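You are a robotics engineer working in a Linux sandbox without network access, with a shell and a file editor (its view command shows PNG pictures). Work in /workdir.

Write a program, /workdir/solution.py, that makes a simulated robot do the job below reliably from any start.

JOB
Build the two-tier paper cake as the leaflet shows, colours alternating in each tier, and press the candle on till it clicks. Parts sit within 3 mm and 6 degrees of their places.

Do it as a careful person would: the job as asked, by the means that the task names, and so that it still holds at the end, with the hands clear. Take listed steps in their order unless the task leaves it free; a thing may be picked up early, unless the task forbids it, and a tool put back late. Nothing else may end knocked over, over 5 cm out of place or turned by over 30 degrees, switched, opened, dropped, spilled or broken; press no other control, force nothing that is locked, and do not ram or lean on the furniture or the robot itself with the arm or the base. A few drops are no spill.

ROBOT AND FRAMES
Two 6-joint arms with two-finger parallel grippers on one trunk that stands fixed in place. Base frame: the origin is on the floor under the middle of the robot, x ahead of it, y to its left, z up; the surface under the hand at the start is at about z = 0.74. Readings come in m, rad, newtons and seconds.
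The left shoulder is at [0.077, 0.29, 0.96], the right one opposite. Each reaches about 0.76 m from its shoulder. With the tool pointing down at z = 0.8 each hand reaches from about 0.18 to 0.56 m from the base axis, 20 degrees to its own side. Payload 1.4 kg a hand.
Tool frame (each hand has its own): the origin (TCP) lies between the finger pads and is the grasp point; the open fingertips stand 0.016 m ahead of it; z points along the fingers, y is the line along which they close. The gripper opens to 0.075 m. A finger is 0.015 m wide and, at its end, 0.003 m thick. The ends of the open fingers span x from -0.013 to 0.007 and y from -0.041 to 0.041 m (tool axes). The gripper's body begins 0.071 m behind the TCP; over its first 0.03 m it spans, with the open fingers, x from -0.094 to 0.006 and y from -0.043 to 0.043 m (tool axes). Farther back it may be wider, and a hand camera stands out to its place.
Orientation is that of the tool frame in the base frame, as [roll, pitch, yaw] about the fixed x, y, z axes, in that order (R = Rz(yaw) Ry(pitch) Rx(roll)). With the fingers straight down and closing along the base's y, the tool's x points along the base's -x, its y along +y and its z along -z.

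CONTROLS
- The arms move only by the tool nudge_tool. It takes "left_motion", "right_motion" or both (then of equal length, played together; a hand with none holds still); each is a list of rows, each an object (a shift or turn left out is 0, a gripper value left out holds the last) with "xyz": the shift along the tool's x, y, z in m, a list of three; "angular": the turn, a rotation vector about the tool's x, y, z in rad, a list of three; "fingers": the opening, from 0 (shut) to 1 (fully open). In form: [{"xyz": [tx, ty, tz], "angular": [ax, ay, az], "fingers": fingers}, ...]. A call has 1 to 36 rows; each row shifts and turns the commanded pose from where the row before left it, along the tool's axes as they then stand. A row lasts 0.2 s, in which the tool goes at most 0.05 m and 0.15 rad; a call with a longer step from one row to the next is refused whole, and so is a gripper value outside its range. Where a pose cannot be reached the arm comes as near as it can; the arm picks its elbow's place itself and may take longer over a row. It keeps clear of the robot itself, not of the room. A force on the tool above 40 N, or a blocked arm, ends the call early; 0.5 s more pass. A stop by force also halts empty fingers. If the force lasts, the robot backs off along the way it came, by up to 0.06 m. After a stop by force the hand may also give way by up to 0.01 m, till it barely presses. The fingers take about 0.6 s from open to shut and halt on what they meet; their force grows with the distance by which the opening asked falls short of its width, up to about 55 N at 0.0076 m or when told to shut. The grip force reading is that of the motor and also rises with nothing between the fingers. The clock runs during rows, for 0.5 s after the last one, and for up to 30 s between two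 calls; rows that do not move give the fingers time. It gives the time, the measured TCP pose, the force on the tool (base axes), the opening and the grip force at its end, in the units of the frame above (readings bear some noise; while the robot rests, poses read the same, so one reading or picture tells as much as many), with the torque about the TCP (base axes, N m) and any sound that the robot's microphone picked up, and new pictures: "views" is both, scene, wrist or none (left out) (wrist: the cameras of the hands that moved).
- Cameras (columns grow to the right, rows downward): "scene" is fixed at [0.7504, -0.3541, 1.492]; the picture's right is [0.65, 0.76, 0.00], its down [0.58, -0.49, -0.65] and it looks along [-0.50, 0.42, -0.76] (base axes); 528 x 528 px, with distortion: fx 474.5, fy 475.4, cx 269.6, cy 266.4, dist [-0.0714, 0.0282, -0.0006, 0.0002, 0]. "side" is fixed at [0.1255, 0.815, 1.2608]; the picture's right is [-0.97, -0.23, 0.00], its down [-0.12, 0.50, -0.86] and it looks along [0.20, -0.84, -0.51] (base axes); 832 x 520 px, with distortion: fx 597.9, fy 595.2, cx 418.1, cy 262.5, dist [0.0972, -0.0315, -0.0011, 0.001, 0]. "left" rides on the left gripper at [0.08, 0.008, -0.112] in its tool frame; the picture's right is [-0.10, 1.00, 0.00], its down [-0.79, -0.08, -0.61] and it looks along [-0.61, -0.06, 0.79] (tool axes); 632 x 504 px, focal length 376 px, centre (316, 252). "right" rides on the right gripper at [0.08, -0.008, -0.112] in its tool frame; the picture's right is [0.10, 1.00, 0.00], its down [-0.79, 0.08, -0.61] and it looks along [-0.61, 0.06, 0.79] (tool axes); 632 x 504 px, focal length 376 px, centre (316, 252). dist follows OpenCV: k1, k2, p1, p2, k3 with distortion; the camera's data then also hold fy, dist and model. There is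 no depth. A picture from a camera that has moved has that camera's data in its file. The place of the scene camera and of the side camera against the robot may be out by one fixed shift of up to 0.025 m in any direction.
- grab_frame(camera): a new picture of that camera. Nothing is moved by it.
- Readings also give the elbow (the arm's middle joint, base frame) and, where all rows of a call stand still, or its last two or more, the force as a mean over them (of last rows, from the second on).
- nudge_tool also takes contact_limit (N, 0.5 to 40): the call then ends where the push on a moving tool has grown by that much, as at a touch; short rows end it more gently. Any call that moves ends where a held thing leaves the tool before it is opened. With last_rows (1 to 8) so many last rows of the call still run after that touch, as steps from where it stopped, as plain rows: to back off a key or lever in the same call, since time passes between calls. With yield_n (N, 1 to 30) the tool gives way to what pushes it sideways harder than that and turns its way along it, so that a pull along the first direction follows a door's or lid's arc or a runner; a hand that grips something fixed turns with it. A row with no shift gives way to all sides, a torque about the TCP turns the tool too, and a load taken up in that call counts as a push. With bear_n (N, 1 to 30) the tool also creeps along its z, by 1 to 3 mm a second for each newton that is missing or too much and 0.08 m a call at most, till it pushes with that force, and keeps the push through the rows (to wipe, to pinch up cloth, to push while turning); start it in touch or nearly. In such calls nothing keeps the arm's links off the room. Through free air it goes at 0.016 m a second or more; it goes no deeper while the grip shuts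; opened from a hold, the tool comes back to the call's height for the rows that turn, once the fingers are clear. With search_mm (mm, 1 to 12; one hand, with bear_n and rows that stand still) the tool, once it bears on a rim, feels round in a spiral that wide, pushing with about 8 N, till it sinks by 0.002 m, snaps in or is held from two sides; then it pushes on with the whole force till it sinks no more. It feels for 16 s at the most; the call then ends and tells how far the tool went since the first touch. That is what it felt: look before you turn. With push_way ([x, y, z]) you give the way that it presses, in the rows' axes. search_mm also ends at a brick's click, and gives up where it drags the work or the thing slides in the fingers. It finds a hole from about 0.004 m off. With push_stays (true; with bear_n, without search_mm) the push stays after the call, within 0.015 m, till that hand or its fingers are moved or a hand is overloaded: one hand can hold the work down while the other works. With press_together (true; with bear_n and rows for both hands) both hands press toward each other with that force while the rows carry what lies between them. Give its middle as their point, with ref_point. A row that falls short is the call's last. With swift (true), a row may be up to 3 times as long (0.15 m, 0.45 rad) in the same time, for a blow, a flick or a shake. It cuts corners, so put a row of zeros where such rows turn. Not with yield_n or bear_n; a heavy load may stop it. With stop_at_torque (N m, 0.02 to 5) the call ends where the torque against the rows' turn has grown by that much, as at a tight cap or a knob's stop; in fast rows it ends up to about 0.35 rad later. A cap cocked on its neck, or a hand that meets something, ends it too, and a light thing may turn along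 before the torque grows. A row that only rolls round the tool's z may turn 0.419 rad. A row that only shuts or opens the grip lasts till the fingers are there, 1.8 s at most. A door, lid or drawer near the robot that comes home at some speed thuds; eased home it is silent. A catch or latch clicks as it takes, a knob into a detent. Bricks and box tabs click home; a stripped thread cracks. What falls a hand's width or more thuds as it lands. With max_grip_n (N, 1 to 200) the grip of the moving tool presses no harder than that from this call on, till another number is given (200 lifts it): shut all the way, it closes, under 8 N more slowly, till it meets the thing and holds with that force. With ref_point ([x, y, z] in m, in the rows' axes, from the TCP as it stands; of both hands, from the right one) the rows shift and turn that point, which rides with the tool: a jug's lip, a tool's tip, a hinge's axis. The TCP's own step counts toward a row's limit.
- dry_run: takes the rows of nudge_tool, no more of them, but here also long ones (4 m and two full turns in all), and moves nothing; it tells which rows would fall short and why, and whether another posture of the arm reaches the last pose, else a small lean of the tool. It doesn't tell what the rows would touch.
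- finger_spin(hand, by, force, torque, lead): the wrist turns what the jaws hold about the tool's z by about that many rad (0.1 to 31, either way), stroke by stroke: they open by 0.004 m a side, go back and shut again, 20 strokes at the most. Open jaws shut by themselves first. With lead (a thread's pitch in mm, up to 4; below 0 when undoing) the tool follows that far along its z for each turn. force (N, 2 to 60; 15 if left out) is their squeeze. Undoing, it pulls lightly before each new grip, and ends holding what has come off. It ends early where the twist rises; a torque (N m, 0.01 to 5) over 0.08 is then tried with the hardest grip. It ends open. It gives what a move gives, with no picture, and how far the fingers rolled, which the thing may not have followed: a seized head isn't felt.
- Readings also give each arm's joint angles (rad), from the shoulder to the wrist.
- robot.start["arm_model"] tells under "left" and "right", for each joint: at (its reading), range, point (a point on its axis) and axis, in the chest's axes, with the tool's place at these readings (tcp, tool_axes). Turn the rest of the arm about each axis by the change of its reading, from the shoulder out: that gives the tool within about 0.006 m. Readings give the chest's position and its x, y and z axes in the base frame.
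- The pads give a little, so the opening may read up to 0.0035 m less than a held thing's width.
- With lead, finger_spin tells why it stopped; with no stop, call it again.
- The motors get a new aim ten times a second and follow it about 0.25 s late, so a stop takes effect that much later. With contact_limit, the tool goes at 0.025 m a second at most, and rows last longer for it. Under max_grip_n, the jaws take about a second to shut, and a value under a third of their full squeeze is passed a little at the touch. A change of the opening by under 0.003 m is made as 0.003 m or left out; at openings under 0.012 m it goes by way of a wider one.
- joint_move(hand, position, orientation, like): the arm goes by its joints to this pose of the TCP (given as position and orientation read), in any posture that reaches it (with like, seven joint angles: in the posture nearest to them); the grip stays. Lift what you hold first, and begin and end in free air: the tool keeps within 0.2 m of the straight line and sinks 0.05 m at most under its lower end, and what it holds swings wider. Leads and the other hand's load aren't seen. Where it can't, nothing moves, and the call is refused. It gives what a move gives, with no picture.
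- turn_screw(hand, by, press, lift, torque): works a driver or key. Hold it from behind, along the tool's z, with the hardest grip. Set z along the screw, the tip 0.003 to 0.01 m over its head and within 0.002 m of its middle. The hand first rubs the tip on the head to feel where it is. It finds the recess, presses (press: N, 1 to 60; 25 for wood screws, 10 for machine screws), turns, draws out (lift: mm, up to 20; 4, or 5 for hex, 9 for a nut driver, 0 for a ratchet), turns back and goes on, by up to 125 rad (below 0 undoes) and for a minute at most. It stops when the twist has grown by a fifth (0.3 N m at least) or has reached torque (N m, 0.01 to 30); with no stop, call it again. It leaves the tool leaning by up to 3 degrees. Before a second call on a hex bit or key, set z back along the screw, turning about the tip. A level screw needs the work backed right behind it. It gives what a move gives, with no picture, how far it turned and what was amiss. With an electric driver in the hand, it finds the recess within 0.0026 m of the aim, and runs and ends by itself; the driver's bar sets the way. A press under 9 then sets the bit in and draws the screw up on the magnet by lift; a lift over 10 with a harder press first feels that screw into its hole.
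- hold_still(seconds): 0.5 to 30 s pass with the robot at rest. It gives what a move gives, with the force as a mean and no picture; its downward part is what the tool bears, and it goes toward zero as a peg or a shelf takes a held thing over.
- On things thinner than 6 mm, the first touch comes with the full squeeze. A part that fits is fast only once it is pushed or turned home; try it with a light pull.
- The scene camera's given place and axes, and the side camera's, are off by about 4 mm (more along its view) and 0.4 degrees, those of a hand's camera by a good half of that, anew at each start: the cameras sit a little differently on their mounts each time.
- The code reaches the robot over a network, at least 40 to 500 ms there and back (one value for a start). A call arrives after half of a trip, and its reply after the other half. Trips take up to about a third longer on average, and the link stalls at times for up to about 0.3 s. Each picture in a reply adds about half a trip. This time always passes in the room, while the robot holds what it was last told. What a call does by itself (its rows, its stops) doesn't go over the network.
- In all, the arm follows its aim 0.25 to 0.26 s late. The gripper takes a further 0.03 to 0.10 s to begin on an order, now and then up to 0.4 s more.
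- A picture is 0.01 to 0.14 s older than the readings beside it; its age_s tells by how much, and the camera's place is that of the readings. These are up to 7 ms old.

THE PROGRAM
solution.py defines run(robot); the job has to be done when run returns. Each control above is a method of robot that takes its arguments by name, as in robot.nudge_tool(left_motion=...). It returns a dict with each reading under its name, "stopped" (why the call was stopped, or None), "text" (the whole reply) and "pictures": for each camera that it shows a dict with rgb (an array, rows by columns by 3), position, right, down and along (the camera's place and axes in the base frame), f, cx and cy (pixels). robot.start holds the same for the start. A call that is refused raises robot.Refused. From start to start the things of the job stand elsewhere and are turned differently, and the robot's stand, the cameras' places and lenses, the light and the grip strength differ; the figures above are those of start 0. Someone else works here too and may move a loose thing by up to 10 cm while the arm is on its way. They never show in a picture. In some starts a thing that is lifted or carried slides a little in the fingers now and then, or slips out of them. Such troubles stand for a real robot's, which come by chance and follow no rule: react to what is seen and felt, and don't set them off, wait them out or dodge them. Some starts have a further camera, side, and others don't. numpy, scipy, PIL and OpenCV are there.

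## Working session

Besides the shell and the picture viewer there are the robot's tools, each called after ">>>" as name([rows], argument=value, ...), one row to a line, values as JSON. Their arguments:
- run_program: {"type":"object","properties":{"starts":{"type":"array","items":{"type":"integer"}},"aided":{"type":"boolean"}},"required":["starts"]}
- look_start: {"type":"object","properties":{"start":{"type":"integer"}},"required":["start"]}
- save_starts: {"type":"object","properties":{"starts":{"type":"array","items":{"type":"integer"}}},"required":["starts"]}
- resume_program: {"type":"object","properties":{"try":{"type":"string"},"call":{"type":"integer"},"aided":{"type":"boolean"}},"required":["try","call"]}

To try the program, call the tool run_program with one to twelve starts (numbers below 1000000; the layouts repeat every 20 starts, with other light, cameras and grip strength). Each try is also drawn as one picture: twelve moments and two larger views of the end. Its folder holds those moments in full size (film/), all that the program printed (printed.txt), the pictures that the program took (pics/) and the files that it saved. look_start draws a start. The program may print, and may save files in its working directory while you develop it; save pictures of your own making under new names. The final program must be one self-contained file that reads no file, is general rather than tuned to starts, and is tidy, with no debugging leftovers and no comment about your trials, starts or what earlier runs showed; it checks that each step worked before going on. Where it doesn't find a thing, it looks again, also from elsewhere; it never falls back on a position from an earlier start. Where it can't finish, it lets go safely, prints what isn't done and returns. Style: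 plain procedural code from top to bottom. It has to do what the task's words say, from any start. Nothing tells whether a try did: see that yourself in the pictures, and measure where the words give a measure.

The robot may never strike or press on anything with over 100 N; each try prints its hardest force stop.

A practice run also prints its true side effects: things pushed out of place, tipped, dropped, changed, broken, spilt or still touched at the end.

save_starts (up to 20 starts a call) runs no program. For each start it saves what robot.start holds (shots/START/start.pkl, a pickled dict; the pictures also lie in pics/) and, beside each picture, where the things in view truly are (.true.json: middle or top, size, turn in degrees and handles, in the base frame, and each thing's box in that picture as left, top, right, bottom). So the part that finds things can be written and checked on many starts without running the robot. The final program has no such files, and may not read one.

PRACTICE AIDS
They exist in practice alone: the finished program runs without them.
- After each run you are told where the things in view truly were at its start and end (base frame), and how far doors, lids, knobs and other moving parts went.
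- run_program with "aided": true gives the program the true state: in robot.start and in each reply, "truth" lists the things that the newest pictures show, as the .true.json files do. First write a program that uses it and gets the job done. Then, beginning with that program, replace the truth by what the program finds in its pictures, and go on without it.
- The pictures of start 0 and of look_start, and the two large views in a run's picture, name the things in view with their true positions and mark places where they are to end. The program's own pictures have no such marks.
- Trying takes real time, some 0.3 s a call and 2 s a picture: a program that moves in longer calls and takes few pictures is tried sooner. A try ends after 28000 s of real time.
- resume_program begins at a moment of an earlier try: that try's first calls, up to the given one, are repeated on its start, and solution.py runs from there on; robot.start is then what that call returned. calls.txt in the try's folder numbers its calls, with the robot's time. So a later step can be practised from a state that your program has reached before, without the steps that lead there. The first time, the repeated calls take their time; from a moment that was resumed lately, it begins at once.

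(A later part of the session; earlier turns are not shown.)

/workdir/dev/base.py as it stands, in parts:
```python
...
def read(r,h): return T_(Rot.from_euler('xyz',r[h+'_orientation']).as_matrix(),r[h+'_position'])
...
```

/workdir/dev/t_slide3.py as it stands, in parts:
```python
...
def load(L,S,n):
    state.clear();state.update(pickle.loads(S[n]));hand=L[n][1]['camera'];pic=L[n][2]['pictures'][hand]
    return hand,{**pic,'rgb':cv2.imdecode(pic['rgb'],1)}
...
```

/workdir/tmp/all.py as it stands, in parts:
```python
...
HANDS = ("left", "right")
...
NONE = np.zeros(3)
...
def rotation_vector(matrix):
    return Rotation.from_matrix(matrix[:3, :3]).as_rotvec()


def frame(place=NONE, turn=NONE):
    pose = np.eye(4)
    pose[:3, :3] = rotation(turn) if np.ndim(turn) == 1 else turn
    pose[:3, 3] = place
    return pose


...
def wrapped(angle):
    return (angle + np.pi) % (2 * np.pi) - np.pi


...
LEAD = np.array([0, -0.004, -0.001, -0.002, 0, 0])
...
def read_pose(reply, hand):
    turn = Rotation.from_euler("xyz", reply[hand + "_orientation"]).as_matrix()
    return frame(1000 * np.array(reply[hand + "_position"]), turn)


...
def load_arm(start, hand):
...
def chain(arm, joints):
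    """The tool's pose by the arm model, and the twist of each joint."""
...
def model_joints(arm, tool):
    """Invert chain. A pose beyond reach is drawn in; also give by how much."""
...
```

```bash
cd /workdir && cat src/p4*.py
```

```text
# ---------------------------------------------------------------- the filter

SIZE = 2 * ARM_SIZE + 6 * len(KIT)
FIT_SLACK = np.diag(np.r_[[0.15] * 3, [0.003] * 3] ** 2)
GOOD_MATCH, FAIR_MATCH = 0.58, 0.5


def start_filter(start):
    state.update(reply=start, spread=np.zeros((SIZE, SIZE)), parts=[], tray=np.zeros((0, 2), np.float32))
    for hand in HANDS:
        arm = state[hand] = load_arm(start, hand)
        arm["last_look"] = joints_now(hand)
        pose, twists = true_tool(arm, arm["last_look"])
        rows = (inv(adjoint(pose)) @ twists)[:3]
        state["spread"][arm["columns"], arm["columns"]] = np.linalg.solve(
            np.eye(ARM_SIZE) + np.diag(ERROR_SPREAD ** 2) @ rows.T @ rows / 10 ** 2, np.diag(ERROR_SPREAD ** 2))
    for index, kind in enumerate(KIT):
        first = 2 * ARM_SIZE + 6 * index
        state["parts"].append({"kind": kind, "pose": None, "hand": None, "doubt": True, "fell": False, "match": None,
                               "shown": 0, "seat": None, "fixes": 0, "failed": dict.fromkeys(HANDS, 0.0),
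                               "columns": slice(first, first + 6)})


def known_parts():
    return [part for part in state["parts"] if part["pose"] is not None]


def pose_of(part):
    return tool_now(part["hand"]) @ part["pose"] if part["hand"] else part["pose"]


def middle_of(part):
    return carried(pose_of(part), MODELS[part["kind"]]["middle"])


def centre_of(part):
    return part["pose"] @ frame(MODELS[part["kind"]]["middle"])


def loosen(parts, pivot, spreads):
    """Allow that parts have moved as one, by about these shifts along and turns about the axes of pivot."""
    link = np.zeros((SIZE, 6))
    for part in parts:
        link[part["columns"]] = adjoint(inv(centre_of(part)) @ pivot) * spreads
        link[part["columns"]][5] *= not MODELS[part["kind"]]["round"]
    state["spread"] += link @ link.T


def loosen_level(parts, shift, turn, upward=0.0, tip=0.0):
    loosen(parts, centre_of(parts[0]), (shift, shift, upward, tip, tip, turn))


def put(part, pose):
    """Set the pose of a part afresh."""
    part["pose"] = pose
    state["spread"][part["columns"]] = state["spread"][:, part["columns"]] = 0
    loosen_level([part], 0.1, 0.002, 0.15, 0.002)


def pads_of(part):
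    """A frame between the pads, with y along their line of closing and z along the held part's upright."""
    up = part["pose"][:3, 2]
    return frame((0.5, 0, 9), (0, np.arctan2(up[0], up[2]), 0))


def forget_play(hand):
    """What the arm model misses holds only near the posture in which it was seen."""
    arm, joints = state[hand], joints_now(hand)
    keep = 0.95 * np.exp(-norm(joints - arm["last_look"]) / 0.7)
    columns = np.arange(SIZE)[arm["columns"]][PLAY]
    arm["last_look"] = joints
    arm["errors"][PLAY] *= keep
    state["spread"][columns] *= keep
    state["spread"][:, columns] *= keep
    state["spread"][columns, columns] += (1 - keep ** 2) * ERROR_SPREAD[PLAY] ** 2


def snapshot():
    return (state["spread"].copy(), [state[hand]["errors"].copy() for hand in HANDS],
            [part["pose"] for part in state["parts"]])


def restore(saved):
    state["spread"] = saved[0].copy()
    for hand, errors in zip(HANDS, saved[1]):
        state[hand]["errors"] = errors.copy()
    for part, pose in zip(state["parts"], saved[2]):
        part["pose"] = pose


def advance(step):
    for hand in HANDS:
        state[hand]["errors"] += step[state[hand]["columns"]]
    for part in known_parts():
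        middle = MODELS[part["kind"]]["middle"]
        shift, turn = step[part["columns"]].reshape(2, 3)
        part["pose"] = part["pose"] @ frame(middle + shift, turn) @ frame(-middle)


def filter_step(terms, taken):
    """The step that best meets the terms, after the step already taken, and the new spread."""
    weight, pull = np.zeros((SIZE, SIZE)), np.zeros(SIZE)
    for link, rows, misses, weights in terms:
        local = (rows.T * weights) @ rows
        slack = link.T @ inv(np.eye(6) + local @ FIT_SLACK)
        weight += slack @ local @ link
        pull += slack @ ((rows.T * weights) @ misses)
    spread = np.linalg.solve(np.eye(SIZE) + state["spread"] @ weight, state["spread"])
    spread = (spread + spread.T) / 2
    return spread @ (pull + weight @ taken) - taken, spread


# ---------------------------------------------------------------- seeing

def make_view(hand, picture):
    arm, rgb = state[hand], picture["rgb"].astype(np.float32)
    logs = np.log(cv2.GaussianBlur(rgb, (0, 0), 0.8) + 4)
    tint = np.dstack([logs[..., 0] - logs[..., 1], logs[..., 2] - logs[..., 1], logs[..., 1]])
    teal = (tint[..., 0] < -0.1) & (abs(tint[..., 1] + 0.02) < 0.22) & (tint[..., 2] > 4.2)
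    arm["teal"] += teal.sum() * np.r_[np.median(tint[teal], 0), 1] if teal.any() else 0
    view = {"hand": hand, "tint": tint - (arm["teal"][:3] / arm["teal"][3]).astype(np.float32), "maps": {},
            "lab": 1.4 * cv2.GaussianBlur(cv2.cvtColor(np.sqrt(rgb / 255), cv2.COLOR_RGB2Lab), (0, 0), 0.8),
            "f": picture["f"], "centre": np.array([picture["cx"], picture["cy"]]) - 0.5,
            "size": np.array(rgb.shape[1::-1]), "joints": joints_now(hand), "gap": gap_now(hand)}
    aim(view)
    return view


def solids_of(part):
    return [(pose_of(part), solid) for solid in MODELS[part["kind"]]["solids"]]


def aim(view):
    """Bring the camera of a view, and all that can hide things in it, up to the filter."""
    arm = state[view["hand"]]
    view["tool"], view["twists"] = true_tool(arm, view["joints"])
    view["camera"] = view["tool"] @ arm["mount"] @ frame(*arm["errors"][MOUNT].reshape(2, 3))
    view["near"] = [(view["tool"], solid + (0, 0, 0, 2.5)) for solid in gripper_solids(view["gap"])]
    view["far"] = [(np.eye(4), np.array([(1, 0, 0, SLAB[0]), (0, 0, 1, SLAB[1]), (0, 0, -1, -805)]))]
    for part in known_parts():
        if part["seat"] is not None or not part["doubt"]:
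            view["near" if part["hand"] else "far"] += solids_of(part)


def project(view, points):
    local = (points - view["camera"][:3, 3]) @ view["camera"][:3, :3]
    return local[..., :2] / np.maximum(local[..., 2:], 1) * view["f"] + view["centre"]


def passage(points, eye, pose, planes):
    """The shares of the way from points to the eye at which it enters and leaves a solid."""
    normals = planes[:, :3] @ pose[:3, :3].T
    start = (points - pose[:3, 3]) @ normals.T - planes[:, 3]
    change = normals @ (eye - pose[:3, 3]) - planes[:, 3] - start + 1e-9
    return np.where(change < 0, -start / change, 0).max(1), np.where(change > 0, -start / change, 1).min(1)


def in_sight(view, points, solids):
    """The indices of the points that lie in the picture with no solid before them."""
    eye, pixels = view["camera"][:3, 3], project(view, points)
    seen = np.flatnonzero(((pixels > 4) & (pixels < view["size"] - 5)).all(1))
    points = points + 2 * (eye - points) / norm(eye - points, axis=1)[:, None]
    for solid in solids:
        enter, leave = passage(points[seen], eye, *solid)
        seen = seen[enter >= leave]
    return seen


def far_points(view, step):
    """A point far out on the ray of every so many pixels."""
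    pixels = np.dstack(np.meshgrid(*(np.arange(step // 2, size, step) for size in view["size"])))
    return carried(view["camera"], 400 * np.dstack([(pixels - view["centre"]) / view["f"], np.ones(pixels.shape[:2])]))


def likeness(tint, colours):
    table = COLOUR_TABLE[colours]
    return np.exp(-0.5 * np.square((tint - table[..., :3]) / table[..., 3:]).sum(-1))


def link_of(view, part):
    """How the filter's state moves a part against the camera, in the axes of the part."""
    columns, link = state[view["hand"]]["columns"], np.zeros((6, SIZE))
    link[:, columns][:, MOUNT] = -adjoint(view["camera"])
    if not part["hand"]:
        link[:, columns] -= view["twists"]
    centre = pose_of(part) @ frame(MODELS[part["kind"]]["middle"])
    link = inv(adjoint(centre)) @ link
    if "columns" in part:
        link[:, part["columns"]] = np.eye(6)
    return link, centre


def pixel_rows(view, centre, points, normals):
    """How far points move along normals in the picture as their part moves."""
    local = (points - view["camera"][:3, 3]) @ view["camera"][:3, :3]
    slope = np.c_[normals, -(normals * local[:, :2]).sum(1) / local[:, 2]] * view["f"] / local[:, 2:]
    slope = slope @ view["camera"][:3, :3].T @ centre[:3, :3]
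    return np.c_[slope, np.cross(carried(inv(centre), points), slope)]


def outline(view, part):
    """The visible outline of a part: points, pixels, outward normals in the picture and colours."""
    model, pose, eye = MODELS[part["kind"]], pose_of(part), view["camera"][:3, 3]
    edges = [model["edges"]]
    for x, radius, low, high, count, colour in model["posts"]:
        ray = (carried(inv(pose), eye) - (x, 0, 0)) * (1, 1, 0)
        for side in (-1, 1):
            out = rotation(side * np.arccos(min(radius / norm(ray), 1)) * UP) @ ray / norm(ray)
            edges.append(line(radius * out + (x, 0, low), radius * out + (x, 0, high), count, -out, NONE, colour))
    edges = np.vstack(edges)
    points = carried(pose, edges[:, :3])
    along, inward, facing = (edges[:, i:i + 3] @ pose[:3, :3].T for i in (3, 6, 9))
    rays = (eye - points) / norm(eye - points, axis=1)[:, None]
    keep = (abs((along * rays).sum(1)) < 0.95) & (~facing.any(1) | ((facing * rays).sum(1) > 0.15))
    keep = np.flatnonzero(keep)
    if "columns" in part:
        keep = keep[in_sight(view, points[keep], view["near"] + view["far"] + int(part["doubt"]) * solids_of(part))]
    else:
        keep = keep[in_sight(view, points[keep], [])]
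    points, along, inward = points[keep], along[keep], inward[keep]
    pixels = project(view, points)
    normals = (project(view, points + 0.1 * along) - pixels)[:, ::-1] * (1, -1)
    normals /= norm(normals, axis=1)[:, None]
    normals[((project(view, points + 0.01 * inward) - pixels) * normals).sum(1) > 0] *= -1
    return points, pixels, normals, edges[keep, 12].astype(int)


def edges_near(view, pixels, normals, colours, reach):
    """Steps in the picture along each normal: their offsets, and how well each fits the colour."""
    steps, along = np.arange(-reach - 2, reach + 3), normals[:, ::-1] * (1, -1)
    lab = tint = 0
    for aside in (-1.5, 0, 1.5):
        xy = ((pixels + aside * along)[:, None] + steps[:, None] * normals[:, None]).astype(np.float32)
        lab = lab + cv2.remap(view["lab"], xy, None, cv2.INTER_LINEAR, borderMode=cv2.BORDER_REPLICATE) / 3
        tint = tint + cv2.remap(view["tint"], xy, None, cv2.INTER_LINEAR, borderMode=cv2.BORDER_REPLICATE) / 3
    slope = norm(lab[:, 2:] - lab[:, :-2], axis=2)
    before, here, after = slope[:, :-2], slope[:, 1:-1], slope[:, 2:]
    peak = (here > before) & (here >= after)
    offsets = steps[2:-2] + peak * 0.5 * (before - after) / np.minimum(before - 2 * here + after, -1e-6)
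    inside = np.sqrt(likeness(tint[:, :-4], colours[:, None])) * np.where(colours == COLOUR["any"], 0.5, 1)[:, None]
    return offsets, peak * here ** 2 / (here ** 2 + 16) * (0.05 + 0.95 * inside)


def fit_outlines(view, parts):
    """Fit the filter to the edges in the view, and note in each part how well it matches."""
    taken, spread = np.zeros(SIZE), state["spread"]
    for shrinks in ((1, 0.7), (0.5, 0.35), (0.2, 0)):
        samples = []
        for part in parts:
            points, pixels, normals, colours = outline(view, part)
            part["match"], part["shown"] = None, np.count_nonzero(colours)
            if part["shown"] >= 14:
                link, centre = link_of(view, part)
                rows = pixel_rows(view, centre, points, normals)
                blur = np.clip(np.sqrt(((rows @ link @ state["spread"]) * (rows @ link)).sum(1)), 2, 7)
                reach = int(3 + 2.2 * shrinks[0] * blur.max())
                samples.append((part, link, rows, colours, blur, *edges_near(view, pixels, normals, colours, reach)))
        step = np.zeros(SIZE)
        for shrink in np.repeat(shrinks, 2):
            terms = []
            for part, link, rows, colours, blur, offsets, strengths in samples:
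                width = np.maximum(shrink * blur, 1)
                odds = strengths * np.exp(-0.5 * ((offsets - (rows @ (link @ step))[:, None]) / width[:, None]) ** 2)
                total = odds.sum(1)
                found = total / (total + 0.15)
                part["match"] = found[colours > 0].mean()
                terms.append((link, rows, (odds * offsets).sum(1) / (total + 1e-9), found / width ** 2))
            step, spread = filter_step(terms, taken)
        advance(step)
        taken += step
        aim(view)
    state["spread"] = spread


def open_pixels(view):
    """Where the picture is not covered by the hand or what it holds."""
    if "open" not in view:
        points = far_points(view, 4)
        mask = np.zeros(points.shape[:2], np.float32)
        mask.flat[in_sight(view, points.reshape(-1, 3), view["near"])] = 1
        view["open"] = cv2.resize(mask, tuple(view["size"]), interpolation=cv2.INTER_NEAREST)
    return view["open"]


def colour_scores(view, faces, places, turn):
    """How well the face samples show their colours when turned and set at each of the places."""
    pixels = project(view, places[:, None] + faces[:, :3] @ rotation(turn * UP).T)
    pixels = np.clip(np.rint(pixels), 0, view["size"] - 1).astype(int)
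    index = pixels[..., 1] * view["size"][0] + pixels[..., 0]
    shown, scores = open_pixels(view).ravel()[index], np.ones(len(places))
    colours = np.unique(faces[:, 3]).astype(int)
    for colour in colours:
        if abs(colour) not in view["maps"]:
            view["maps"][abs(colour)] = np.sqrt(likeness(view["tint"], abs(colour))).ravel()
        group = faces[:, 3] == colour
        hits, count = (view["maps"][abs(colour)][index[:, group]] * shown[:, group]).sum(1), shown[:, group].sum(1)
        if colour > 0:
            scores *= (hits / np.maximum(count, 0.6 * group.sum())) ** (1 / (colours > 0).sum())
        else:
            scores *= 1 - 0.7 * hits / np.maximum(count, 1)
    return scores


def colour_search(view, faces, pivot, radius, turn, count=1):
    """The best level moves, within a radius and a turn about pivot, of face samples: (score, move)."""
    faces = faces - np.r_[pivot, 0]
    step = np.clip(radius / 4, 2, 6)
    line_of_steps = np.arange(-(radius // step), radius // step + 1) * step
    places = pivot + np.array(np.meshgrid(line_of_steps, line_of_steps, 0)).reshape(3, -1).T
    places = places[(abs(project(view, places) - view["centre"]) < view["size"] / 2 + 60).all(1)]
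    turns = np.arange(-(turn // (step / 18)), turn // (step / 18) + 1) * step / 18
    scores = np.array([colour_scores(view, faces, places, angle) for angle in turns])
    around = np.array(np.meshgrid((-1, 0, 1), (-1, 0, 1), 0)).reshape(3, -1).T
    moves = []
    while len(moves) < count and scores.size and scores.max() > 0.2:
        row, column = np.unravel_index(scores.argmax(), scores.shape)
        place, angle = places[column], turns[row]
        scores[:, norm(places - place, axis=1) < 22] = 0
        for fine in (step / 2, step / 3, step / 5):
            angles = angle + (np.array([-1, 0, 1]) * fine / 18 if turn else np.zeros(1))
            local = np.array([colour_scores(view, faces, place + fine * around, a) for a in angles])
            row, column = np.unravel_index(local.argmax(), local.shape)
            place, angle = place + fine * around[column], angles[row]
        moves.append((local.max(), frame(place, angle * UP) @ frame(-pivot)))
    return moves


def faces_of(kind, pose):
    faces = MODELS[kind]["faces"]
    return np.c_[carried(pose, faces[:, :3]), faces[:, 3]]


def unsure_of(view, part):
    link = link_of(view, part)[0]
    return np.sqrt(((link @ state["spread"]) * link).sum(1))


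def mistakable(view, part):
    """Whether the camera's place against a wedge is so unsure that a like one could be taken for it."""
    return not MODELS[part["kind"]]["round"] and unsure_of(view, part)[:2].max() > 12


def align(view, part):
    """Find a part by its colours where the filter is too unsure to go by edges."""
    (link, centre), unsure = link_of(view, part), unsure_of(view, part)
    faces = faces_of(part["kind"], part["pose"])
    seen = faces[in_sight(view, faces[:, :3], view["near"] + view["far"])]
    if unsure[:2].max() < 1.5 or len(seen) < 0.6 * len(faces):
        return
    turn = 0 if MODELS[part["kind"]]["round"] else 3 * unsure[5] + 0.1
    for score, move in colour_search(view, faces, centre[:3, 3], 3 * unsure[:2].max() + 4, turn):
        if score > 0.45:
            points = seen[:, :3].repeat(2, 0)
            normals = np.tile(np.eye(2), (len(seen), 1))
            misses = ((project(view, carried(move, points)) - project(view, points)) * normals).sum(1)
            rows = pixel_rows(view, centre, points, normals)
            weights = np.full(len(rows), 0.5 / np.square(rows[:, :2]).sum())
            step, state["spread"] = filter_step([(link, rows, misses, weights)], np.zeros(SIZE))
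            advance(step)
            aim(view)


def beside_ray(view, point, other):
    """How far another point lies from the ray through a point."""
    eye = view["camera"][:3, 3]
    return norm(np.cross(point - eye, other - eye)) / norm(point - eye)


def guesses(view, kind, pose, fallen):
    """Poses that look alike from the camera, each with how it may rise and tip, and a handicap."""
    model, found = MODELS[kind], []
    pivot, grip = frame(model["middle"] + (4, 0, 0)), frame(model["middle"] * (1, 1, 2))
    for turn in (0, -2.1, 2.1) if kind in SMALL else (0,):
        level = pose @ pivot @ frame(NONE, turn * UP) @ inv(pivot)
        ray = (view["camera"] - level @ grip)[:3, 3]
        found.append((level, (6, 0.08) if "stub" in model else (), 0))
        found += [(shifted(level, rise * ray / ray[2]) @ grip @ frame(NONE, tip) @ inv(grip), (8, 0.1), 0.06)
                  for rise in fallen * [8, 30, 55, 80] for tip in np.vstack([NONE, 0.25 * spokes(4)])]
    faces, solids = model["faces"][model["faces"][:, 3] > 0, :3], view["near"] + view["far"]
    return [guess for guess in found if len(in_sight(view, carried(guess[0], faces), solids)) > 0.7 * len(faces)]


def discover(view, kind):
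    """Give what shows of this kind, and is not yet explained, to the parts that are in doubt."""
    model, camera = MODELS[kind], view["camera"]
    family = [part for part in state["parts"] if part["kind"] == kind]
    ahead = camera[:3, :3] @ (0, -0.3, 1)
    rest = frame(camera[:3, 3] + ahead * (TRAY_HEIGHT - camera[2, 3]) / ahead[2])
    pivot, radius = carried(rest, model["middle"]), 1.1 * (camera[2, 3] - TRAY_HEIGHT)
    for score, move in colour_search(view, faces_of(kind, rest), pivot, radius, 0 if model["round"] else np.pi,
                                     len(family) + 2):
        place, fallen = carried(move, pivot), any(part["fell"] for part in family)
        doubted = [part for part in family if part["doubt"] and part["seat"] is None and not part["hand"]]
        explained = any(beside_ray(view, place, middle_of(part))
                        < (20 if part["match"] else 30 + 3 * unsure_of(view, part)[:2].max())
                        for part in family if not part["doubt"])
        if score < (0.25 if fallen else 0.4) or explained or not doubted:
            continue
        part = min(doubted, key=lambda other: 150 if other["pose"] is None else norm(middle_of(other) - place))
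        saved = snapshot()
        best = (0.6, saved, None, 0)
        for pose, freedom, handicap in guesses(view, kind, move @ rest, fallen):
            restore(saved)
            put(part, pose)
            loosen_level([part], 3, 0.1, *freedom)
            aim(view)
            fit_outlines(view, [part])
            if part["shown"] >= 30 and part["match"] - handicap > best[0]:
                best = (part["match"] - handicap, snapshot(), part["match"], handicap)
        restore(best[1])
        part.update(match=best[2], doubt=best[2] is None, fell=part["fell"] or best[3] > 0)
        aim(view)


def note_tray(view):
    """Widen the known floor of the tray by the largest teal patch in the view."""
    teal = (likeness(view["tint"][::4, ::4], COLOUR["teal"]) > 0.3).astype(np.uint8)
    count, labels, stats, _ = cv2.connectedComponentsWithStats(cv2.erode(teal, np.ones((3, 3))))
    if count > 1 and stats[1:, 4].max() > 400 and any(part["match"] for part in known_parts() if not part["hand"]):
        pixels = 4 * np.argwhere(labels == 1 + stats[1:, 4].argmax())[:, ::-1]
        rays = np.c_[(pixels - view["centre"]) / view["f"], np.ones(len(pixels))] @ view["camera"][:3, :3].T
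        rays = rays[rays[:, 2] < -0.6]
        eye = view["camera"][:3, 3]
        points = np.vstack([state["tray"], (eye + rays * (TRAY_HEIGHT - eye[2]) / rays[:, 2:])[:, :2]])
        state["tray"] = cv2.convexHull(points.astype(np.float32))[:, 0] if len(points) else state["tray"]


def mean_match(parts):
    seen = [part for part in parts if part["match"] is not None]
    return np.average([part["match"] for part in seen], weights=[part["shown"] for part in seen]) if seen else 0


def best_fit(view, parts, trials, bar):
    """Try moves of parts, each with its spreads and a handicap, and keep the one that matches best above bar."""
    saved = snapshot()
    best = (bar, saved, [part["match"] for part in parts])
    for pivot, move, spreads, handicap in trials:
        for part in parts:
            part["pose"] = pivot @ move @ inv(pivot) @ part["pose"]
        loosen(parts, pivot, spreads)
        aim(view)
        if spreads[0] > 2:
            for part in parts:
                align(view, part)
        fit_outlines(view, parts)
        if mean_match(parts) - handicap > best[0]:
            best = (mean_match(parts) - handicap, snapshot(), [part["match"] for part in parts])
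        restore(saved)
    restore(best[1])
    for part, match in zip(parts, best[2]):
        part["match"] = match
    aim(view)


def slopes_at(view, points):
    """The steps of colour in the picture at these points, each scaled to one at the most."""
    if "slopes" not in view:
        slopes = np.dstack([cv2.Sobel(view["lab"], cv2.CV_32F, *way) for way in ((1, 0), (0, 1))])
        view["slopes"] = slopes / np.sqrt(np.square(slopes).sum(2, keepdims=True) + 15 ** 2)
    pixels = project(view, points).astype(np.float32)
    return np.dstack([cv2.remap(half, pixels, None, cv2.INTER_LINEAR) for half in np.dsplit(view["slopes"], 2)])


def clear_of_others(view, points):
    return in_sight(view, points, view["near"] + [(pose, planes + (0, 0, 0, 1.2)) for pose, planes in view["far"]])


def remember_looks(view, part):
    """Keep the points of a held part at which the picture shows the clearest steps."""
    eye, points = view["camera"][:3, 3], far_points(view, 2).reshape(-1, 3)
    ways = [passage(points, eye, *solid) for solid in solids_of(part)]
    shares = np.max([leave * (enter < leave) for enter, leave in ways], 0)
    points = (points + shares[:, None] * (eye - points))[shares > 0]
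    points = points[clear_of_others(view, points)]
    if len(points) > 300:
        slopes = slopes_at(view, points[None])[0]
        clearest = np.argsort(-norm(slopes, axis=1))[:600]
        part["looks"] = carried(inv(pose_of(part)), points[clearest]), slopes[clearest]


def slide_of(view, part):
    """How a held part has slid and swung between the pads, going by its remembered looks."""
    (points, slopes), pads = part["looks"], pads_of(part)
    points, units = carried(inv(pads) @ part["pose"], points), np.array([1, 1, 1, 0.03, 0.03, 0.03])

    def scores(moves):
        places = np.array([carried(view["tool"] @ pads @ frame(*(move * units).reshape(2, 3)), points) for move in moves])
        return (slopes_at(view, places) * slopes).sum(2).mean(1) - 0.015 * np.sqrt(norm(moves, axis=1))

    model = MODELS[part["kind"]]
    sinks = np.arange(-5, min(model["bulk"][:, 2].max() - model["grip"][2] - 2, 22), 0.7)
    grid = np.array([(0, 0, -sink, 0, swing, 0) for sink in sinks for swing in range(-14, 15)])
    steps, found = np.vstack([np.zeros(6), np.eye(6)[[0, 2, 4, 5]], -np.eye(6)[[0, 2, 4, 5]]]), []
    for move in (np.zeros(6), *grid[np.argsort(-scores(grid))[:4]]):
        for size in np.repeat((0.8, 0.4, 0.2), 4):
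            move = move + size * steps[scores(move + size * steps).argmax()]
        found.append(move)
    return found[scores(np.array(found)).argmax()] * units


def follow_held(view, part):
    """Fit a part that has just been gripped. From then on, see whether it moves in the fingers."""
    if part["looks"] is None:
        fit_outlines(view, [part])
        remember_looks(view, part)
    else:
        pads = pads_of(part)
        part["pose"] = pads @ frame(*slide_of(view, part).reshape(2, 3)) @ inv(pads) @ part["pose"]
        aim(view)


def follow_nudged(view, parts):
    """Fit parts that no longer match where they were. A wedge may have gone round with the board."""
    if parts[0]["kind"] in SMALL and parts[0]["seat"] is not None:
        trials = [(only("board")["pose"], frame(NONE, turn * UP), (0.5, 0.5, 0, 0, 0, 0.04), 0)
                  for turn in (-0.3, -0.2, -0.1, 0.1, 0.2, 0.3)]
        best_fit(view, parts, trials, max(mean_match(parts) + 0.08, FAIR_MATCH))
    pivot, still = centre_of(parts[0]), np.eye(4)
    trials = [(pivot, still, (1.5, 1.5, 0, 0, 0, 0.04), 0), (pivot, still, (10, 10, 0, 0, 0, 0.2), 0.04)]
    if len(parts) == 1:
        trials.append((pivot, still, (3, 3, 4, 0.06, 0.06, 0.06), 0.1))
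    best_fit(view, parts, trials, max(mean_match(parts) + 0.06, GOOD_MATCH))


def study(hand, picture):
    """Take in a new picture from a hand's camera."""
    forget_play(hand)
    view = make_view(hand, picture)
    fingers = [{"kind": kind, "hand": hand, "pose": frame((0, side * view["gap"] / 2, 0))}
               for kind, side in (("finger+", 1), ("finger-", -1))]
    for part in state["parts"]:
        part["match"] = None
    standing = [part for part in known_parts() if not part["hand"]]
    for part in sorted(standing, key=lambda other: unsure_of(view, other)[:2].max()):
        if not part["doubt"] and not mistakable(view, part):
            align(view, part)
    parts = standing = [part for part in standing if not mistakable(view, part)]
    saved = snapshot()
    for _ in range(4):
        fit_outlines(view, fingers + parts)
        poor = [part for part in parts if part["match"] is not None and part["match"] < FAIR_MATCH]
        if not poor:
            break
        limit = (min(part["match"] for part in poor) + FAIR_MATCH) / 2
        parts = [part for part in parts if part["match"] is None or part["match"] > limit]
        restore(saved)
        aim(view)
    for part in standing:
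        group = cake() if part["kind"] == "drum" else [part]
        threaded = MODELS[part["kind"]]["round"] and part["seat"] is not None
        if not threaded and sum(member["shown"] for member in group if member["match"] is not None) >= 30:
            lost = part["doubt"] and part["seat"] is None
            if mean_match(group) < GOOD_MATCH and not lost:
                follow_nudged(view, group)
            part["doubt"] = bool(mean_match(group) < (GOOD_MATCH if lost else FAIR_MATCH - 0.05 * (not part["doubt"])))
    for kind in dict.fromkeys(part["kind"] for part in state["parts"] if part["doubt"] and part["seat"] is None):
        if not seated() if kind == "drum" else state["linked"]:
            discover(view, kind)
    note_tray(view)
    return view
```

```bash
cd /workdir && cat dev/t_lead.py && cat dev/wrap.py && cat dev/mk.sh dev/e.sh && ls runs/031_start203 && cat dev/lib.py
```

```text
import pickle,sys,glob,numpy as np
np.set_printoptions(precision=0,suppress=True,linewidth=200)
if len(sys.argv)>2 and sys.argv[2] in('left','right'):
    S=pickle.load(open(f'/workdir/runs/{sys.argv[1]}/states.pkl','rb'));h=sys.argv[2];last=None
    for n in [n for n in S if isinstance(n,int)]:
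        l=1e3*pickle.loads(S[n])[h]['lead']
        if last is None or abs(l-last).max()>3.5: print(n,l,end='; ');last=l
else:
  for d in sum((sorted(glob.glob('/workdir/runs/%s*'%a)) for a in sys.argv[1:]),[]):
    S=pickle.load(open(d+'/states.pkl','rb'));A=[pickle.loads(S[n]) for n in S if isinstance(n,int)][-60:]
    print(d[-8:],*[1e3*np.mean([a[h]['lead'] for a in A],0) for h in('left','right')])


# ---- development wrapper
import pickle,time,json,glob,sys,os,traceback
exec(open('/workdir/dev/show.py').read())
np.set_printoptions(precision=2,suppress=True,linewidth=200)
LOG=[];TRACE=open('trace.txt','w')
def P(*a,loud=False):
    t='%4d %6.1f '%(state['robot'].n,state['reply'].get('time_s',0))+' '.join(map(str,a));print(t,file=TRACE,flush=True)
    if loud: print(t[:160])
class Spy:
    def __init__(s,robot): s.r=robot;s.start=robot.start;s.Refused=robot.Refused;s.n=0;s.states={};LOG.append(('start',{},s.pack(robot.start)))
    def pack(s,r): return {**r,'pictures':{k:{**p,'rgb':cv2.imencode('.png',p['rgb'])[1]} for k,p in (r.get('pictures') or {}).items()}}
    def __getattr__(s,name):
        def call(**kw):
            r=getattr(s.r,name)(**kw);s.n+=1;LOG.append((name,kw,s.pack(r)))
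            extra=[l for l in r['text'].split('\n') if l and not l.startswith(('left_','right_','time_s','chest','left joints','right joints'))]
            if name=='dry_run':
                if 'short' in r['text']: P('dry',r['text'][-150:].replace('\n',' '))
            elif (extra and name!='grab_frame') or r.get('stopped'): P('!!',name,r.get('stopped'),extra)
            return r
        return call
def plain(): return pickle.dumps({k:v for k,v in state.items() if k!='robot'})
_study=study
def study(hand,picture):
    n=state['robot'].n;state['robot'].states[n]=plain()
    v=_study(hand,picture)
    cv2.imwrite('v%04d.jpg'%n,draw(v,picture['rgb']),[1,85]);held=held_by(hand)
    P('look',hand,matches(),'' if not held else 'held %s %s'%(held['pose'][:3,3].round(1),np.degrees(rotation_vector(held['pose'])).round(1)))
    return v
def miss_of(hand,goal,point=NONE):
    t=tool_now(hand);return np.r_[carried(t,point)-carried(goal,point),np.degrees(rotation_vector(t@inv(goal)))].round(1)
def idx(part): return [q is part for q in state['parts']].index(True)
_glide=glide
def glide(hand,goal,*a,**k):
    ok=_glide(hand,goal,*a,**k);P('glide z%.0f'%goal[2,3],miss_of(hand,goal),'F',state['reply'][hand+'_wrist_force'],'gap %.1f'%gap_now(hand));return ok
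_travel=travel
def travel(hand,goal,*a,**k):
    ok=_travel(hand,goal,*a,**k);P('travel',hand,goal[:3,3].round(0),miss_of(hand,goal),'q',joints_now(hand));return ok
_settle=settle
def settle(hand,goal,point=NONE,*a,**k):
    n=state['robot'].n;ok=_settle(hand,goal,point,*a,**k);P('settle',ok,state['robot'].n-n,miss_of(hand,goal,point));return ok
_plan=plan
def plan(*a):
    state['robot'].states['plan%d'%state['robot'].n]=plain()
    t=time.process_time();w=_plan(*a)
    P('PLAN',None if not w else '%s %s#%d seat %s lean %.0f spin %.0f cost %.2f'%(w['hand'],w['part']['kind'],idx(w['part']),w['seat'],np.degrees(np.arcsin(w['grasp'][2,0])),w['spin']/DEGREE,w.get('cost',-1)),'cpu %.1f'%(time.process_time()-t));return w
_pick_up=pick_up
def pick_up(way):
    ok=_pick_up(way);P('PICK',ok,'gap %.1f'%gap_now(way['hand']),state['reply'][way['hand']+'_grasp_force']);return ok
def seated_line():
    o=[(idx(p),*offset_of(p,seat_pose(p['kind'],p['seat'],True))) for p in seated()]
    P('SEATED',' '.join('%d:%.1f/%.1f'%(i,norm(s),t/DEGREE) for i,s,t in o),'misfits',[idx(p) for p in seated() if misfit(p)>1])
_carry=carry
def carry(way):
    _carry(way);seated_line()
_inspect=inspect
def inspect(tier,limit):
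    P('INSPECT');n=len(seated());_inspect(tier,limit);seated_line()
    if len(seated())<n: P('UNSEATED')
_run=run
def run(robot):
    spy=Spy(robot);t=time.process_time()
    try: _run(spy)
    except Exception: P(traceback.format_exc());print(traceback.format_exc()[-300:])
    print('calls',spy.n,'cpu %.0f'%(time.process_time()-t));spy.states['end']=plain()
    pickle.dump(LOG,open('log.pkl','wb'));pickle.dump(spy.states,open('states.pkl','wb'))
_outer_rise=outer_rise
def outer_rise(part,goal):
    r=_outer_rise(part,goal);P('RISE %s %.1f'%(part['kind'],r),offset_of(part,goal)[0].round(1));return r
_turn_board=turn_board
def turn_board(h):
    P('TURN %.1f'%(twist_of_tiers()/DEGREE));_turn_board(h);P('TURNED %.1f'%(twist_of_tiers()/DEGREE))
_trim=trim
def trim(way):
    seated_line();P('TRIM',idx(way['part']),way['hand'],*[np.round(v,2) for v in offset_of(way['part'],seat_pose(way['part']['kind'],way['seat'],True))]);_trim(way)
#!/bin/bash
# mk.sh [extra file]: development build of solution.py
cd /workdir; cat src/p*.py $1 dev/wrap.py > solution.py; python3 -m py_compile solution.py
python3 /workdir/dev/ev.py "$@" | sed 's/tilt 0//g; s/leant 0//; s/stop \[\]//; s/reach \[\]//; s/heard \[[^]]*\]//; s/nopick \[\]//; s/slip \[\]//; s/turn \[\]//; s/unseat 0//; s/  */ /g' | cut -c1-240
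calls.txt
film
film.png
log.pkl
pics
printed.txt
solution.py
states.pkl
trace.txt
v0000.jpg
v0009.jpg
v0012.jpg
v0017.jpg
v0019.jpg
v0021.jpg
v0023.jpg
v0025.jpg
v0030.jpg
v0032.jpg
v0035.jpg
v0040.jpg
v0043.jpg
v0045.jpg
v0047.jpg
v0051.jpg
v0054.jpg
v0056.jpg
v0060.jpg
v0069.jpg
v0072.jpg
v0076.jpg
v0078.jpg
v0080.jpg
v0083.jpg
v0087.jpg
v0089.jpg
v0093.jpg
v0095.jpg
v0098.jpg
v0102.jpg
v0104.jpg
v0106.jpg
v0108.jpg
v0112.jpg
v0114.jpg
v0117.jpg
v0119.jpg
v0122.jpg
v0124.jpg
v0126.jpg
v0128.jpg
v0130.jpg
v0133.jpg
v0135.jpg
v0138.jpg
v0143.jpg
v0150.jpg
v0152.jpg
v0155.jpg
v0157.jpg
v0159.jpg
v0161.jpg
v0164.jpg
v0166.jpg
v0170.jpg
v0172.jpg
v0175.jpg
v0179.jpg
v0181.jpg
v0183.jpg
v0187.jpg
v0191.jpg
v0193.jpg
v0196.jpg
v0200.jpg
v0203.jpg
v0205.jpg
v0207.jpg
v0209.jpg
v0212.jpg
v0216.jpg
v0218.jpg
v0221.jpg
v0227.jpg
v0232.jpg
v0236.jpg
v0238.jpg
v0240.jpg
v0249.jpg
v0254.jpg
v0256.jpg
v0261.jpg
v0263.jpg
v0268.jpg
v0270.jpg
v0275.jpg
v0277.jpg
v0279.jpg
v0281.jpg
v0284.jpg
v0286.jpg
v0293.jpg
v0295.jpg
v0297.jpg
v0299.jpg
v0302.jpg
v0307.jpg
v0309.jpg
v0311.jpg
v0320.jpg
v0323.jpg
v0325.jpg
v0330.jpg
v0339.jpg
v0344.jpg
v0349.jpg
v0351.jpg
v0353.jpg
v0357.jpg
v0362.jpg
v0364.jpg
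v0369.jpg
v0378.jpg
v0388.jpg
v0393.jpg
v0395.jpg
v0397.jpg
v0399.jpg
v0403.jpg
v0405.jpg
v0409.jpg
v0418.jpg
v0424.jpg
v0429.jpg
v0433.jpg
v0435.jpg
v0437.jpg
v0446.jpg
v0450.jpg
v0452.jpg
v0457.jpg
v0462.jpg
v0472.jpg
v0474.jpg
v0476.jpg
v0478.jpg
v0487.jpg
v0490.jpg
v0492.jpg
v0497.jpg
v0502.jpg
v0507.jpg
v0513.jpg
v0515.jpg
v0517.jpg
v0519.jpg
v0524.jpg
v0526.jpg
v0534.jpg
v0538.jpg
v0541.jpg
v0547.jpg
v0549.jpg
v0551.jpg
v0553.jpg
v0563.jpg
v0565.jpg
v0567.jpg
v0569.jpg
v0579.jpg
v0585.jpg
v0590.jpg
v0592.jpg
v0594.jpg
v0599.jpg
v0601.jpg
v0604.jpg
v0609.jpg
v0614.jpg
v0619.jpg
v0622.jpg
v0624.jpg
v0629.jpg
v0631.jpg
v0636.jpg
v0638.jpg
v0641.jpg
v0646.jpg
v0651.jpg
v0653.jpg
v0655.jpg
v0660.jpg
v0662.jpg
v0665.jpg
v0670.jpg
v0675.jpg
v0680.jpg
v0683.jpg
v0686.jpg
v0691.jpg
v0693.jpg
v0698.jpg
v0700.jpg
v0703.jpg
v0708.jpg
v0713.jpg
v0715.jpg
v0717.jpg
v0722.jpg
v0724.jpg
v0727.jpg
v0732.jpg
v0737.jpg
v0742.jpg
v0745.jpg
v0748.jpg
v0753.jpg
v0756.jpg
v0761.jpg
v0763.jpg
v0766.jpg
import pickle,time,json,glob,sys,os
exec(compile(''.join(open(f).read() for f in sorted(glob.glob('/workdir/src/p*.py'))),'/workdir/tmp/all.py','exec'))
open('/workdir/tmp/all.py','w').write(''.join(open(f).read() for f in sorted(glob.glob('/workdir/src/p*.py'))))
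exec(open('/workdir/dev/show.py').read())
```

```bash
cd /workdir && sed -n '5,7p;570,572p' runs/031_start203/calls.txt | cut -c1-400; python3 dev/t_lead.py 031_start203 left; echo; python3 dev/t_lead.py 031_start203 right; echo; grep -n '!!' runs/031_start203/trace.txt | cut -c1-200 | head; python3 - <<'E'
import pickle
L=pickle.load(open('/workdir/runs/031_start203/log.pkl','rb'))
import collections
print(collections.Counter((n,tuple(k for k in kw if 'motion' in k)) for n,kw,r in L))
print(sum(len(kw.get('left_motion',[])) for n,kw,r in L if n=='nudge_tool'),sum(len(kw.get('right_motion',[])) for n,kw,r in L if n=='nudge_tool'))
print(L[570][2]['text'])
E
```

```text
5 5.2 s dry_run
6 9.4 s nudge_tool
7 9.5 s dry_run
570 967.2 s nudge_tool
571 968.6 s nudge_tool
572 970.1 s nudge_tool
0 [ 0. -4. -1. -2.  0.  0.]; 47 [-0. -4.  5. -4.  0. -1.]; 54 [-0. -8.  8. -6.  0. -1.]; 78 [-1. -4.  4. -7.  0. -1.]; 133 [-4. -3.  3. -8.  0. -5.]; 150 [-4. -7.  8. -8.  0. -5.]; 183 [-5. -5.  4. -7. -0. -6.]; 203 [-5. -9.  8. -6. -0. -7.]; 270 [ -4. -11.   8. -10.  -1.  -7.]; 323 [ -4. -15.   8. -10.  -1.  -9.]; 353 [ -1. -15.   8.  -8.  -1.  -5.]; 393 [ -4. -14.   5.  -3.   0.  -6.]; 433 [ -4. -15.   8.  -8.   0.  -6.]; 599 [ -4. -15.   5.  -3.   2.  -6.]; 614 [ -4. -15.  -0.   2.   2.  -6.]; 638 [ -4. -15.   2.  -3.   2.  -8.]; 651 [ -3. -14.   6.  -3.   3.  -8.]; 660 [ -5. -12.   3.   1.   3.  -9.]; 691 [ -5.  -8.  -3.   3.   2. -10.]; 700 [ -5. -10.   3.  -1.   2. -10.]; 715 [ -5. -14.   5.  -0.   4.  -9.]; 745 [ -5. -14.   1.   1.   2. -10.]; 753 [ -5. -11.  -4.   4.   2. -10.]; 763 [ -5. -11.   2.  -0.   2. -10.]; 
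0 [ 0. -4. -1. -2.  0.  0.]; 12 [ 1. -3. -5.  1.  1. -0.]; 279 [ 1. -4. -2. -3.  2. -0.]; 302 [ 1. -7.  3. -7.  2.  0.]; 397 [-1. -3.  1. -5.  1. -0.]; 409 [-1. -7.  3. -8.  1. -0.]; 513 [-2. -3.  4. -9.  1. -2.]; 534 [ -3.  -6.   8. -10.   2.  -3.]; 614 [ -4. -11.   8. -11.   2.  -6.]; 651 [ -5.  -6.   8. -10.   1.  -6.]; 693 [-5. -3.  3. -9.  1. -6.]; 724 [ -5.  -7.   8. -11.   0.  -9.]; 753 [ -5.  -3.   5. -11.  -2. -10.]; 
Counter({('nudge_tool', ('left_motion',)): 342, ('grab_frame', ()): 211, ('nudge_tool', ('right_motion',)): 107, ('dry_run', ('left_motion',)): 63, ('dry_run', ('right_motion',)): 43, ('joint_move', ()): 2, ('start', ()): 1})
3263 1373
time_s: 967.2
left_position: [0.4561, -0.0758, 0.8132]
left_orientation: [3.114, -0.276, 0.511]
left_wrist_force: [-4.4, 2.1, 10.2]
left_moment: [0.17, 0.17, 0.07]
left_finger_gap: 0.0302
left_grasp_force: 0.9
left_joint angles: [0.918, 1.199, 0.0, 0.695, 1.18, 1.84, -1.726]
left_elbow: [0.2219, 0.089, 1.056]
right_position: [0.2482, -0.358, 0.9611]
right_orientation: [-3.131, 0.007, 3.117]
right_wrist_force: [0.6, -0.2, -0.2]
right_moment: [0.04, 0.0, -0.01]
right_finger_gap: 0.0319
right_grasp_force: 0.1
right_joint angles: [-0.244, -0.129, 0.0, 2.021, 1.241, 1.58, -0.218]
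right_elbow: [0.0461, -0.2969, 1.2218]
left joints allow a turn about the tool's z of: [0.175, -0.349]
chest position: [-0.0003, -0.0, 0.96]
chest axes: [[1.0, 0.0, 0.0002], [0.0, 1.0, 0.0], [-0.0002, 0.0, 1.0]]
```

```bash
cd /workdir && python3 - <<'E'
import pickle
L=pickle.load(open('/workdir/runs/031_start203/log.pkl','rb'))
seen=set()
for i,(n,kw,r) in enumerate(L):
    if n=='dry_run':
        k=r['text'][:30]
        if k not in seen: seen.add(k);print(i,list(r.keys()),r['text'][:600])
print(L[1][0],L[1][1],L[1][2]['text'][:100])
print(L[570][1])
E
cat dev/t_joint.py
```

```text
2 ['stopped', 'text', 'every row is in reach', 'truth', 'pictures'] every row is in reach
joint_move {'hand': 'left', 'position': [0.31461228483747034, 0.24005748504120664, 0.9639947896334732], 'orientation': [-3.136651319037634, 0.013868847637407589, 3.138014072508084]} time_s: 1.1
left_position: [0.3141, 0.2404, 0.9629]
left_orientation: [-3.138, 0.007, 3.138]
left_wr
{'left_motion': [{'xyz': [-0.001026090161488014, -0.006266489420423511, 0.01645705098211897], 'angular': [0.021249230449497506, -0.015308185436360552, 0.0077592258809500905]}, {'xyz': [0.0, 5.684341886080802e-17, 0.0], 'angular': [-1.2188734337916264e-17, -1.6139068698719394e-18, 4.512272759577736e-17]}, {'xyz': [0.0, 5.684341886080802e-17, 0.0], 'angular': [-1.2188734337916264e-17, -1.6139068698719394e-18, 4.512272759577736e-17]}, {'xyz': [0.0014142115832791546, 0.0046918201977185275, -0.013931212871896151], 'angular': [-0.017817950581335184, 0.012623702132799241, -0.005452439124384163]}]}
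exec(open('/workdir/dev/lib.py').read())
# t_joint.py run a b : per call, the largest aim and final aim minus the joints reached (mrad)
np.set_printoptions(precision=0,suppress=True,linewidth=200)
r=sys.argv[1];L=pickle.load(open(f'/workdir/runs/{r}/log.pkl','rb'));S=pickle.load(open(f'/workdir/runs/{r}/states.pkl','rb'))
a,b=int(sys.argv[2]),int(sys.argv[3]);n0=max(n for n in S if isinstance(n,int) and n<=a)
state.clear();state.update(pickle.loads(S[n0]));cmd={h:state[h]['command'] for h in HANDS}
for n in range(n0+1,b+1):
    name,kw,rep=L[n]
    if n in S:
        st=pickle.loads(S[n]);h=kw['camera'];cmd={k:st[k]['command'] for k in HANDS};print(n,'   lead',1e3*st[h]['lead'],'fric',1e3*friction_at(st[h],model_joints(st[h],read_pose(st['reply'],h))[0]))
    if name=='nudge_tool':
        h='left' if 'left_motion' in kw else 'right';aims=[]
        for row in kw[h+'_motion']:
            cmd[h]=cmd[h]@frame(1e3*np.array(row['xyz']),row['angular']);aims.append(model_joints(state[h],cmd[h])[0])
        q=model_joints(state[h],read_pose(rep,h))[0]
        print(n,h,'push',1e3*(aims[max(-2,-len(aims))]-q),'rest',1e3*(aims[-1]-q),'q',1e3*q,rep[h+'_wrist_force'])
```

```bash
cd /workdir && cat > dev/t_drift.py <<'E'
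exec(open('/workdir/dev/lib.py').read())
np.set_printoptions(precision=1,suppress=True,linewidth=200)
def integ(L,h,hyp):
    arm=load_arm({**L[0][2],'pictures':L[0][2]['pictures']},h);cmd=None;out=[]
    for n,(name,kw,rep) in enumerate(L):
        if name=='joint_move' and kw['hand']==h:
            cmd=frame(1e3*np.array(kw['position']),Rotation.from_euler('xyz',kw['orientation']).as_matrix())
        if name=='nudge_tool' and h+'_motion' in kw:
            for row in kw[h+'_motion']:
                cmd=hyp(cmd,np.array(row['xyz']),np.array(row['angular']))
            q=model_joints(arm,read_pose(rep,h))[0];e=model_joints(arm,cmd)[0]-LEAD
            c=chain(arm,e)[0];m=read_pose(rep,h)
            out.append(np.r_[n,rep['time_s'],(m-c)[:3,3],1e3*rotation_vector(m@inv(c)),1e3*wrapped(q-e)])
    return np.array(out)
H={'plain':lambda c,t,a:c@frame(1e3*t,a),
 'r4':lambda c,t,a:c@frame(1e3*t.round(4),a.round(4)),
 'r4/3':lambda c,t,a:c@frame(1e3*t.round(4),a.round(3)),
 'r5/4':lambda c,t,a:c@frame(1e3*t.round(5),a.round(4)),
 'r5':lambda c,t,a:c@frame(1e3*t.round(5),a.round(5)),
}
if __name__=='__main__':
  for r in sys.argv[1:]:
    L=pickle.load(open(f'/workdir/runs/{r}/log.pkl','rb'))
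    for h in HANDS:
        for k,hyp in H.items():
            o=integ(L,h,hyp);print(r,h,k,'rms',np.sqrt((o[:,2:8]**2).mean(0)))
        o=integ(L,h,H['plain'])
        for c in np.array_split(o,6): print('   ',np.median(c,0))
E
OMP_NUM_THREADS=1 python3 dev/t_drift.py 031_start203
```

```text
031_start203 left plain rms [ 3.8  2.6  5.2  6.3 16.5  5.6]
031_start203 left r4 rms [ 3.5  1.7  5.3  7.1 16.5  5.4]
031_start203 left r4/3 rms [ 3.9  2.5  5.6 18.9 16.8  9.3]
031_start203 left r5/4 rms [ 3.8  2.6  5.2  7.1 16.5  5.4]
031_start203 left r5 rms [ 3.9  2.6  5.2  6.3 16.5  5.6]
    [ 70.  127.8   0.7  -1.3   1.2  -0.6  -1.4   0.9   2.    0.5  -6.8   4.4  -0.4   1.8]
    [169.  286.9   0.7  -2.2   0.6   1.1   0.5   0.2   5.5   3.   -8.    5.8   0.8   5.4]
    [259.  432.6   1.1  -2.3   0.5   1.5   1.7   2.5   4.1   7.  -12.7   8.4   0.4   7.3]
    [373.  628.    0.7  -1.9  -1.6   1.    4.5   3.5   1.5  12.  -15.3   8.3  -2.2   4.6]
    [486.  813.6   0.9  -2.4  -0.9   0.3   5.    0.8   2.1  15.  -21.8  10.5  -2.1   3.4]
    [ 643.  1093.8    1.4   -2.8   -2.6   -1.1    3.7    1.8    5.3    9.9  -13.    -1.1   -1.2    6.6]
031_start203 right plain rms [1.  1.5 2.2 5.6 5.9 5.9]
031_start203 right r4 rms [1.1 1.  2.  5.6 5.7 6. ]
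031_start203 right r4/3 rms [1.4 1.6 2.5 8.8 9.8 9.2]
031_start203 right r5/4 rms [0.9 1.5 2.2 5.6 5.7 6. ]
031_start203 right r5 rms [1.  1.5 2.2 5.6 5.8 5.9]
    [275.  461.4  -0.4  -0.3  -0.6   0.6   3.4  -0.6  -0.7   0.2   0.    3.1  -2.6   0.5]
    [348.  585.4  -0.3   0.3   0.2  -3.    1.    0.5   1.    2.5  -4.9   6.5   1.    0.1]
    [416.5 699.1  -0.1   0.2   0.5  -2.9   2.6  -0.1   0.7   3.8  -7.3   6.9   0.    0.8]
    [529.5 893.8  -0.2   1.3   0.5   0.7   3.3  -1.6   1.1   1.7 -11.   10.7  -2.9   3.7]
    [ 614.5 1046.7    0.7    1.9    1.8   -1.8   -0.1    0.3    4.9    4.7  -11.6    9.2    0.1    4.7]
    [ 721.  1260.4    0.1    2.2    1.4   -3.     0.9   -0.7    6.9   -1.6   -6.4    7.9    2.1    6.1]
```

```bash
cd /workdir && cat > dev/t_drift2.py <<'E'
exec(open('/workdir/dev/t_drift.py').read().split("if __name__")[0])
H={'plain':H['plain'],'r4':H['r4'],'r4/-':lambda c,t,a:c@frame(1e3*t.round(4),a),'-/4':lambda c,t,a:c@frame(1e3*t,a.round(4)),
'turnfirst':lambda c,t,a:c@frame(NONE,a)@frame(1e3*t)}
tot={k:[] for k in H}
for d in sorted(glob.glob('/workdir/runs/031_*'))+sorted(glob.glob('/workdir/runs/029_*')):
    L=pickle.load(open(d+'/log.pkl','rb'))
    for h in HANDS:
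        for k,hyp in H.items():
            o=integ(L,h,hyp)
            if len(o)>60: tot[k].append(np.median(o[-len(o)//3:,2:8],0))
for k in H: print(k,len(tot[k]),'mean',np.mean(tot[k],0),'std',np.std(tot[k],0))
E
OMP_NUM_THREADS=1 python3 dev/t_drift2.py
```

```text
plain 36 mean [-0.  -0.  -0.6 -0.8  1.   0.6] std [0.9 1.2 1.1 2.2 2.9 1.4]
r4 36 mean [-0.2  0.1 -0.1 -0.7  0.6  0.4] std [0.7 0.4 0.7 2.5 3.1 1.6]
r4/- 36 mean [-0.2  0.1  0.  -0.8  1.   0.6] std [0.7 0.4 0.6 2.2 2.9 1.4]
-/4 36 mean [-0.  -0.  -0.7 -0.7  0.6  0.4] std [1.  1.2 1.2 2.5 3.1 1.6]
turnfirst 36 mean [226.8 -20.1 -85.4  -1.    4.    0.6] std [120.9  41.8  36.2   2.8   4.3   1.4]
```

```bash
cd /workdir && cat dev/ed.py && ls shots | head -30 | tr '\n' ' ' && ls shots/3 shots/3/pics && python3 - <<'E'
import json,glob
t=json.load(open(glob.glob('/workdir/shots/3/pics/*scene*true.json')[0]))
T=t if isinstance(t,list) else t.get('things',t)
for x in T:
    if 'wedge' not in str(x)[:80]: print(str(x)[:400])
E
```

```text
def sub(f,a,b,n=1):
    import glob
    f=glob.glob('/workdir/src/p%d*.py'%f)[0] if isinstance(f,int) else f
    s=open(f).read();assert s.count(a)>=1,(f,a);open(f,'w').write(s.replace(a,b) if n==0 else s.replace(a,b,n))
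def fun(f,name,new):
    "replace a whole top-level function"
    import glob,re
    f=glob.glob('/workdir/src/p%d*.py'%f)[0];s=open(f).read();i=s.index('def %s('%name);m=re.search(r'\n\n\n(?=\S)',s[i:]);j=i+m.start() if m else len(s.rstrip())
    open(f,'w').write(s[:i]+new.strip('\n')+s[j:] if new else s[:i]+s[j+3:])
0 1 10 11 12 13 14 15 16 17 18 19 2 20 23 24 28 29 3 30 31 32 36 37 38 4 40 43 44 48 shots/3:
pics
start.pkl

shots/3/pics:
000_left.json
000_left.png
000_left.true.json
000_right.json
000_right.png
000_right.true.json
000_scene.json
000_scene.png
000_scene.true.json
000_side.json
000_side.png
000_side.true.json
{'name': 'gold cake drum', 'centre': [0.384, 0.113, 0.804], 'size': [0.194, 0.194, 0.118], 'yaw': -88.0, 'tilt': 0, 'foot_top_z': [0.745, 0.863], 'box': [268, 251, 367, 337]}
{'name': 'small tier board', 'centre': [0.443, -0.185, 0.778], 'size': [0.113, 0.113, 0.051], 'yaw': -88.0, 'tilt': 0, 'foot_top_z': [0.753, 0.804], 'box': [196, 387, 265, 455]}
```

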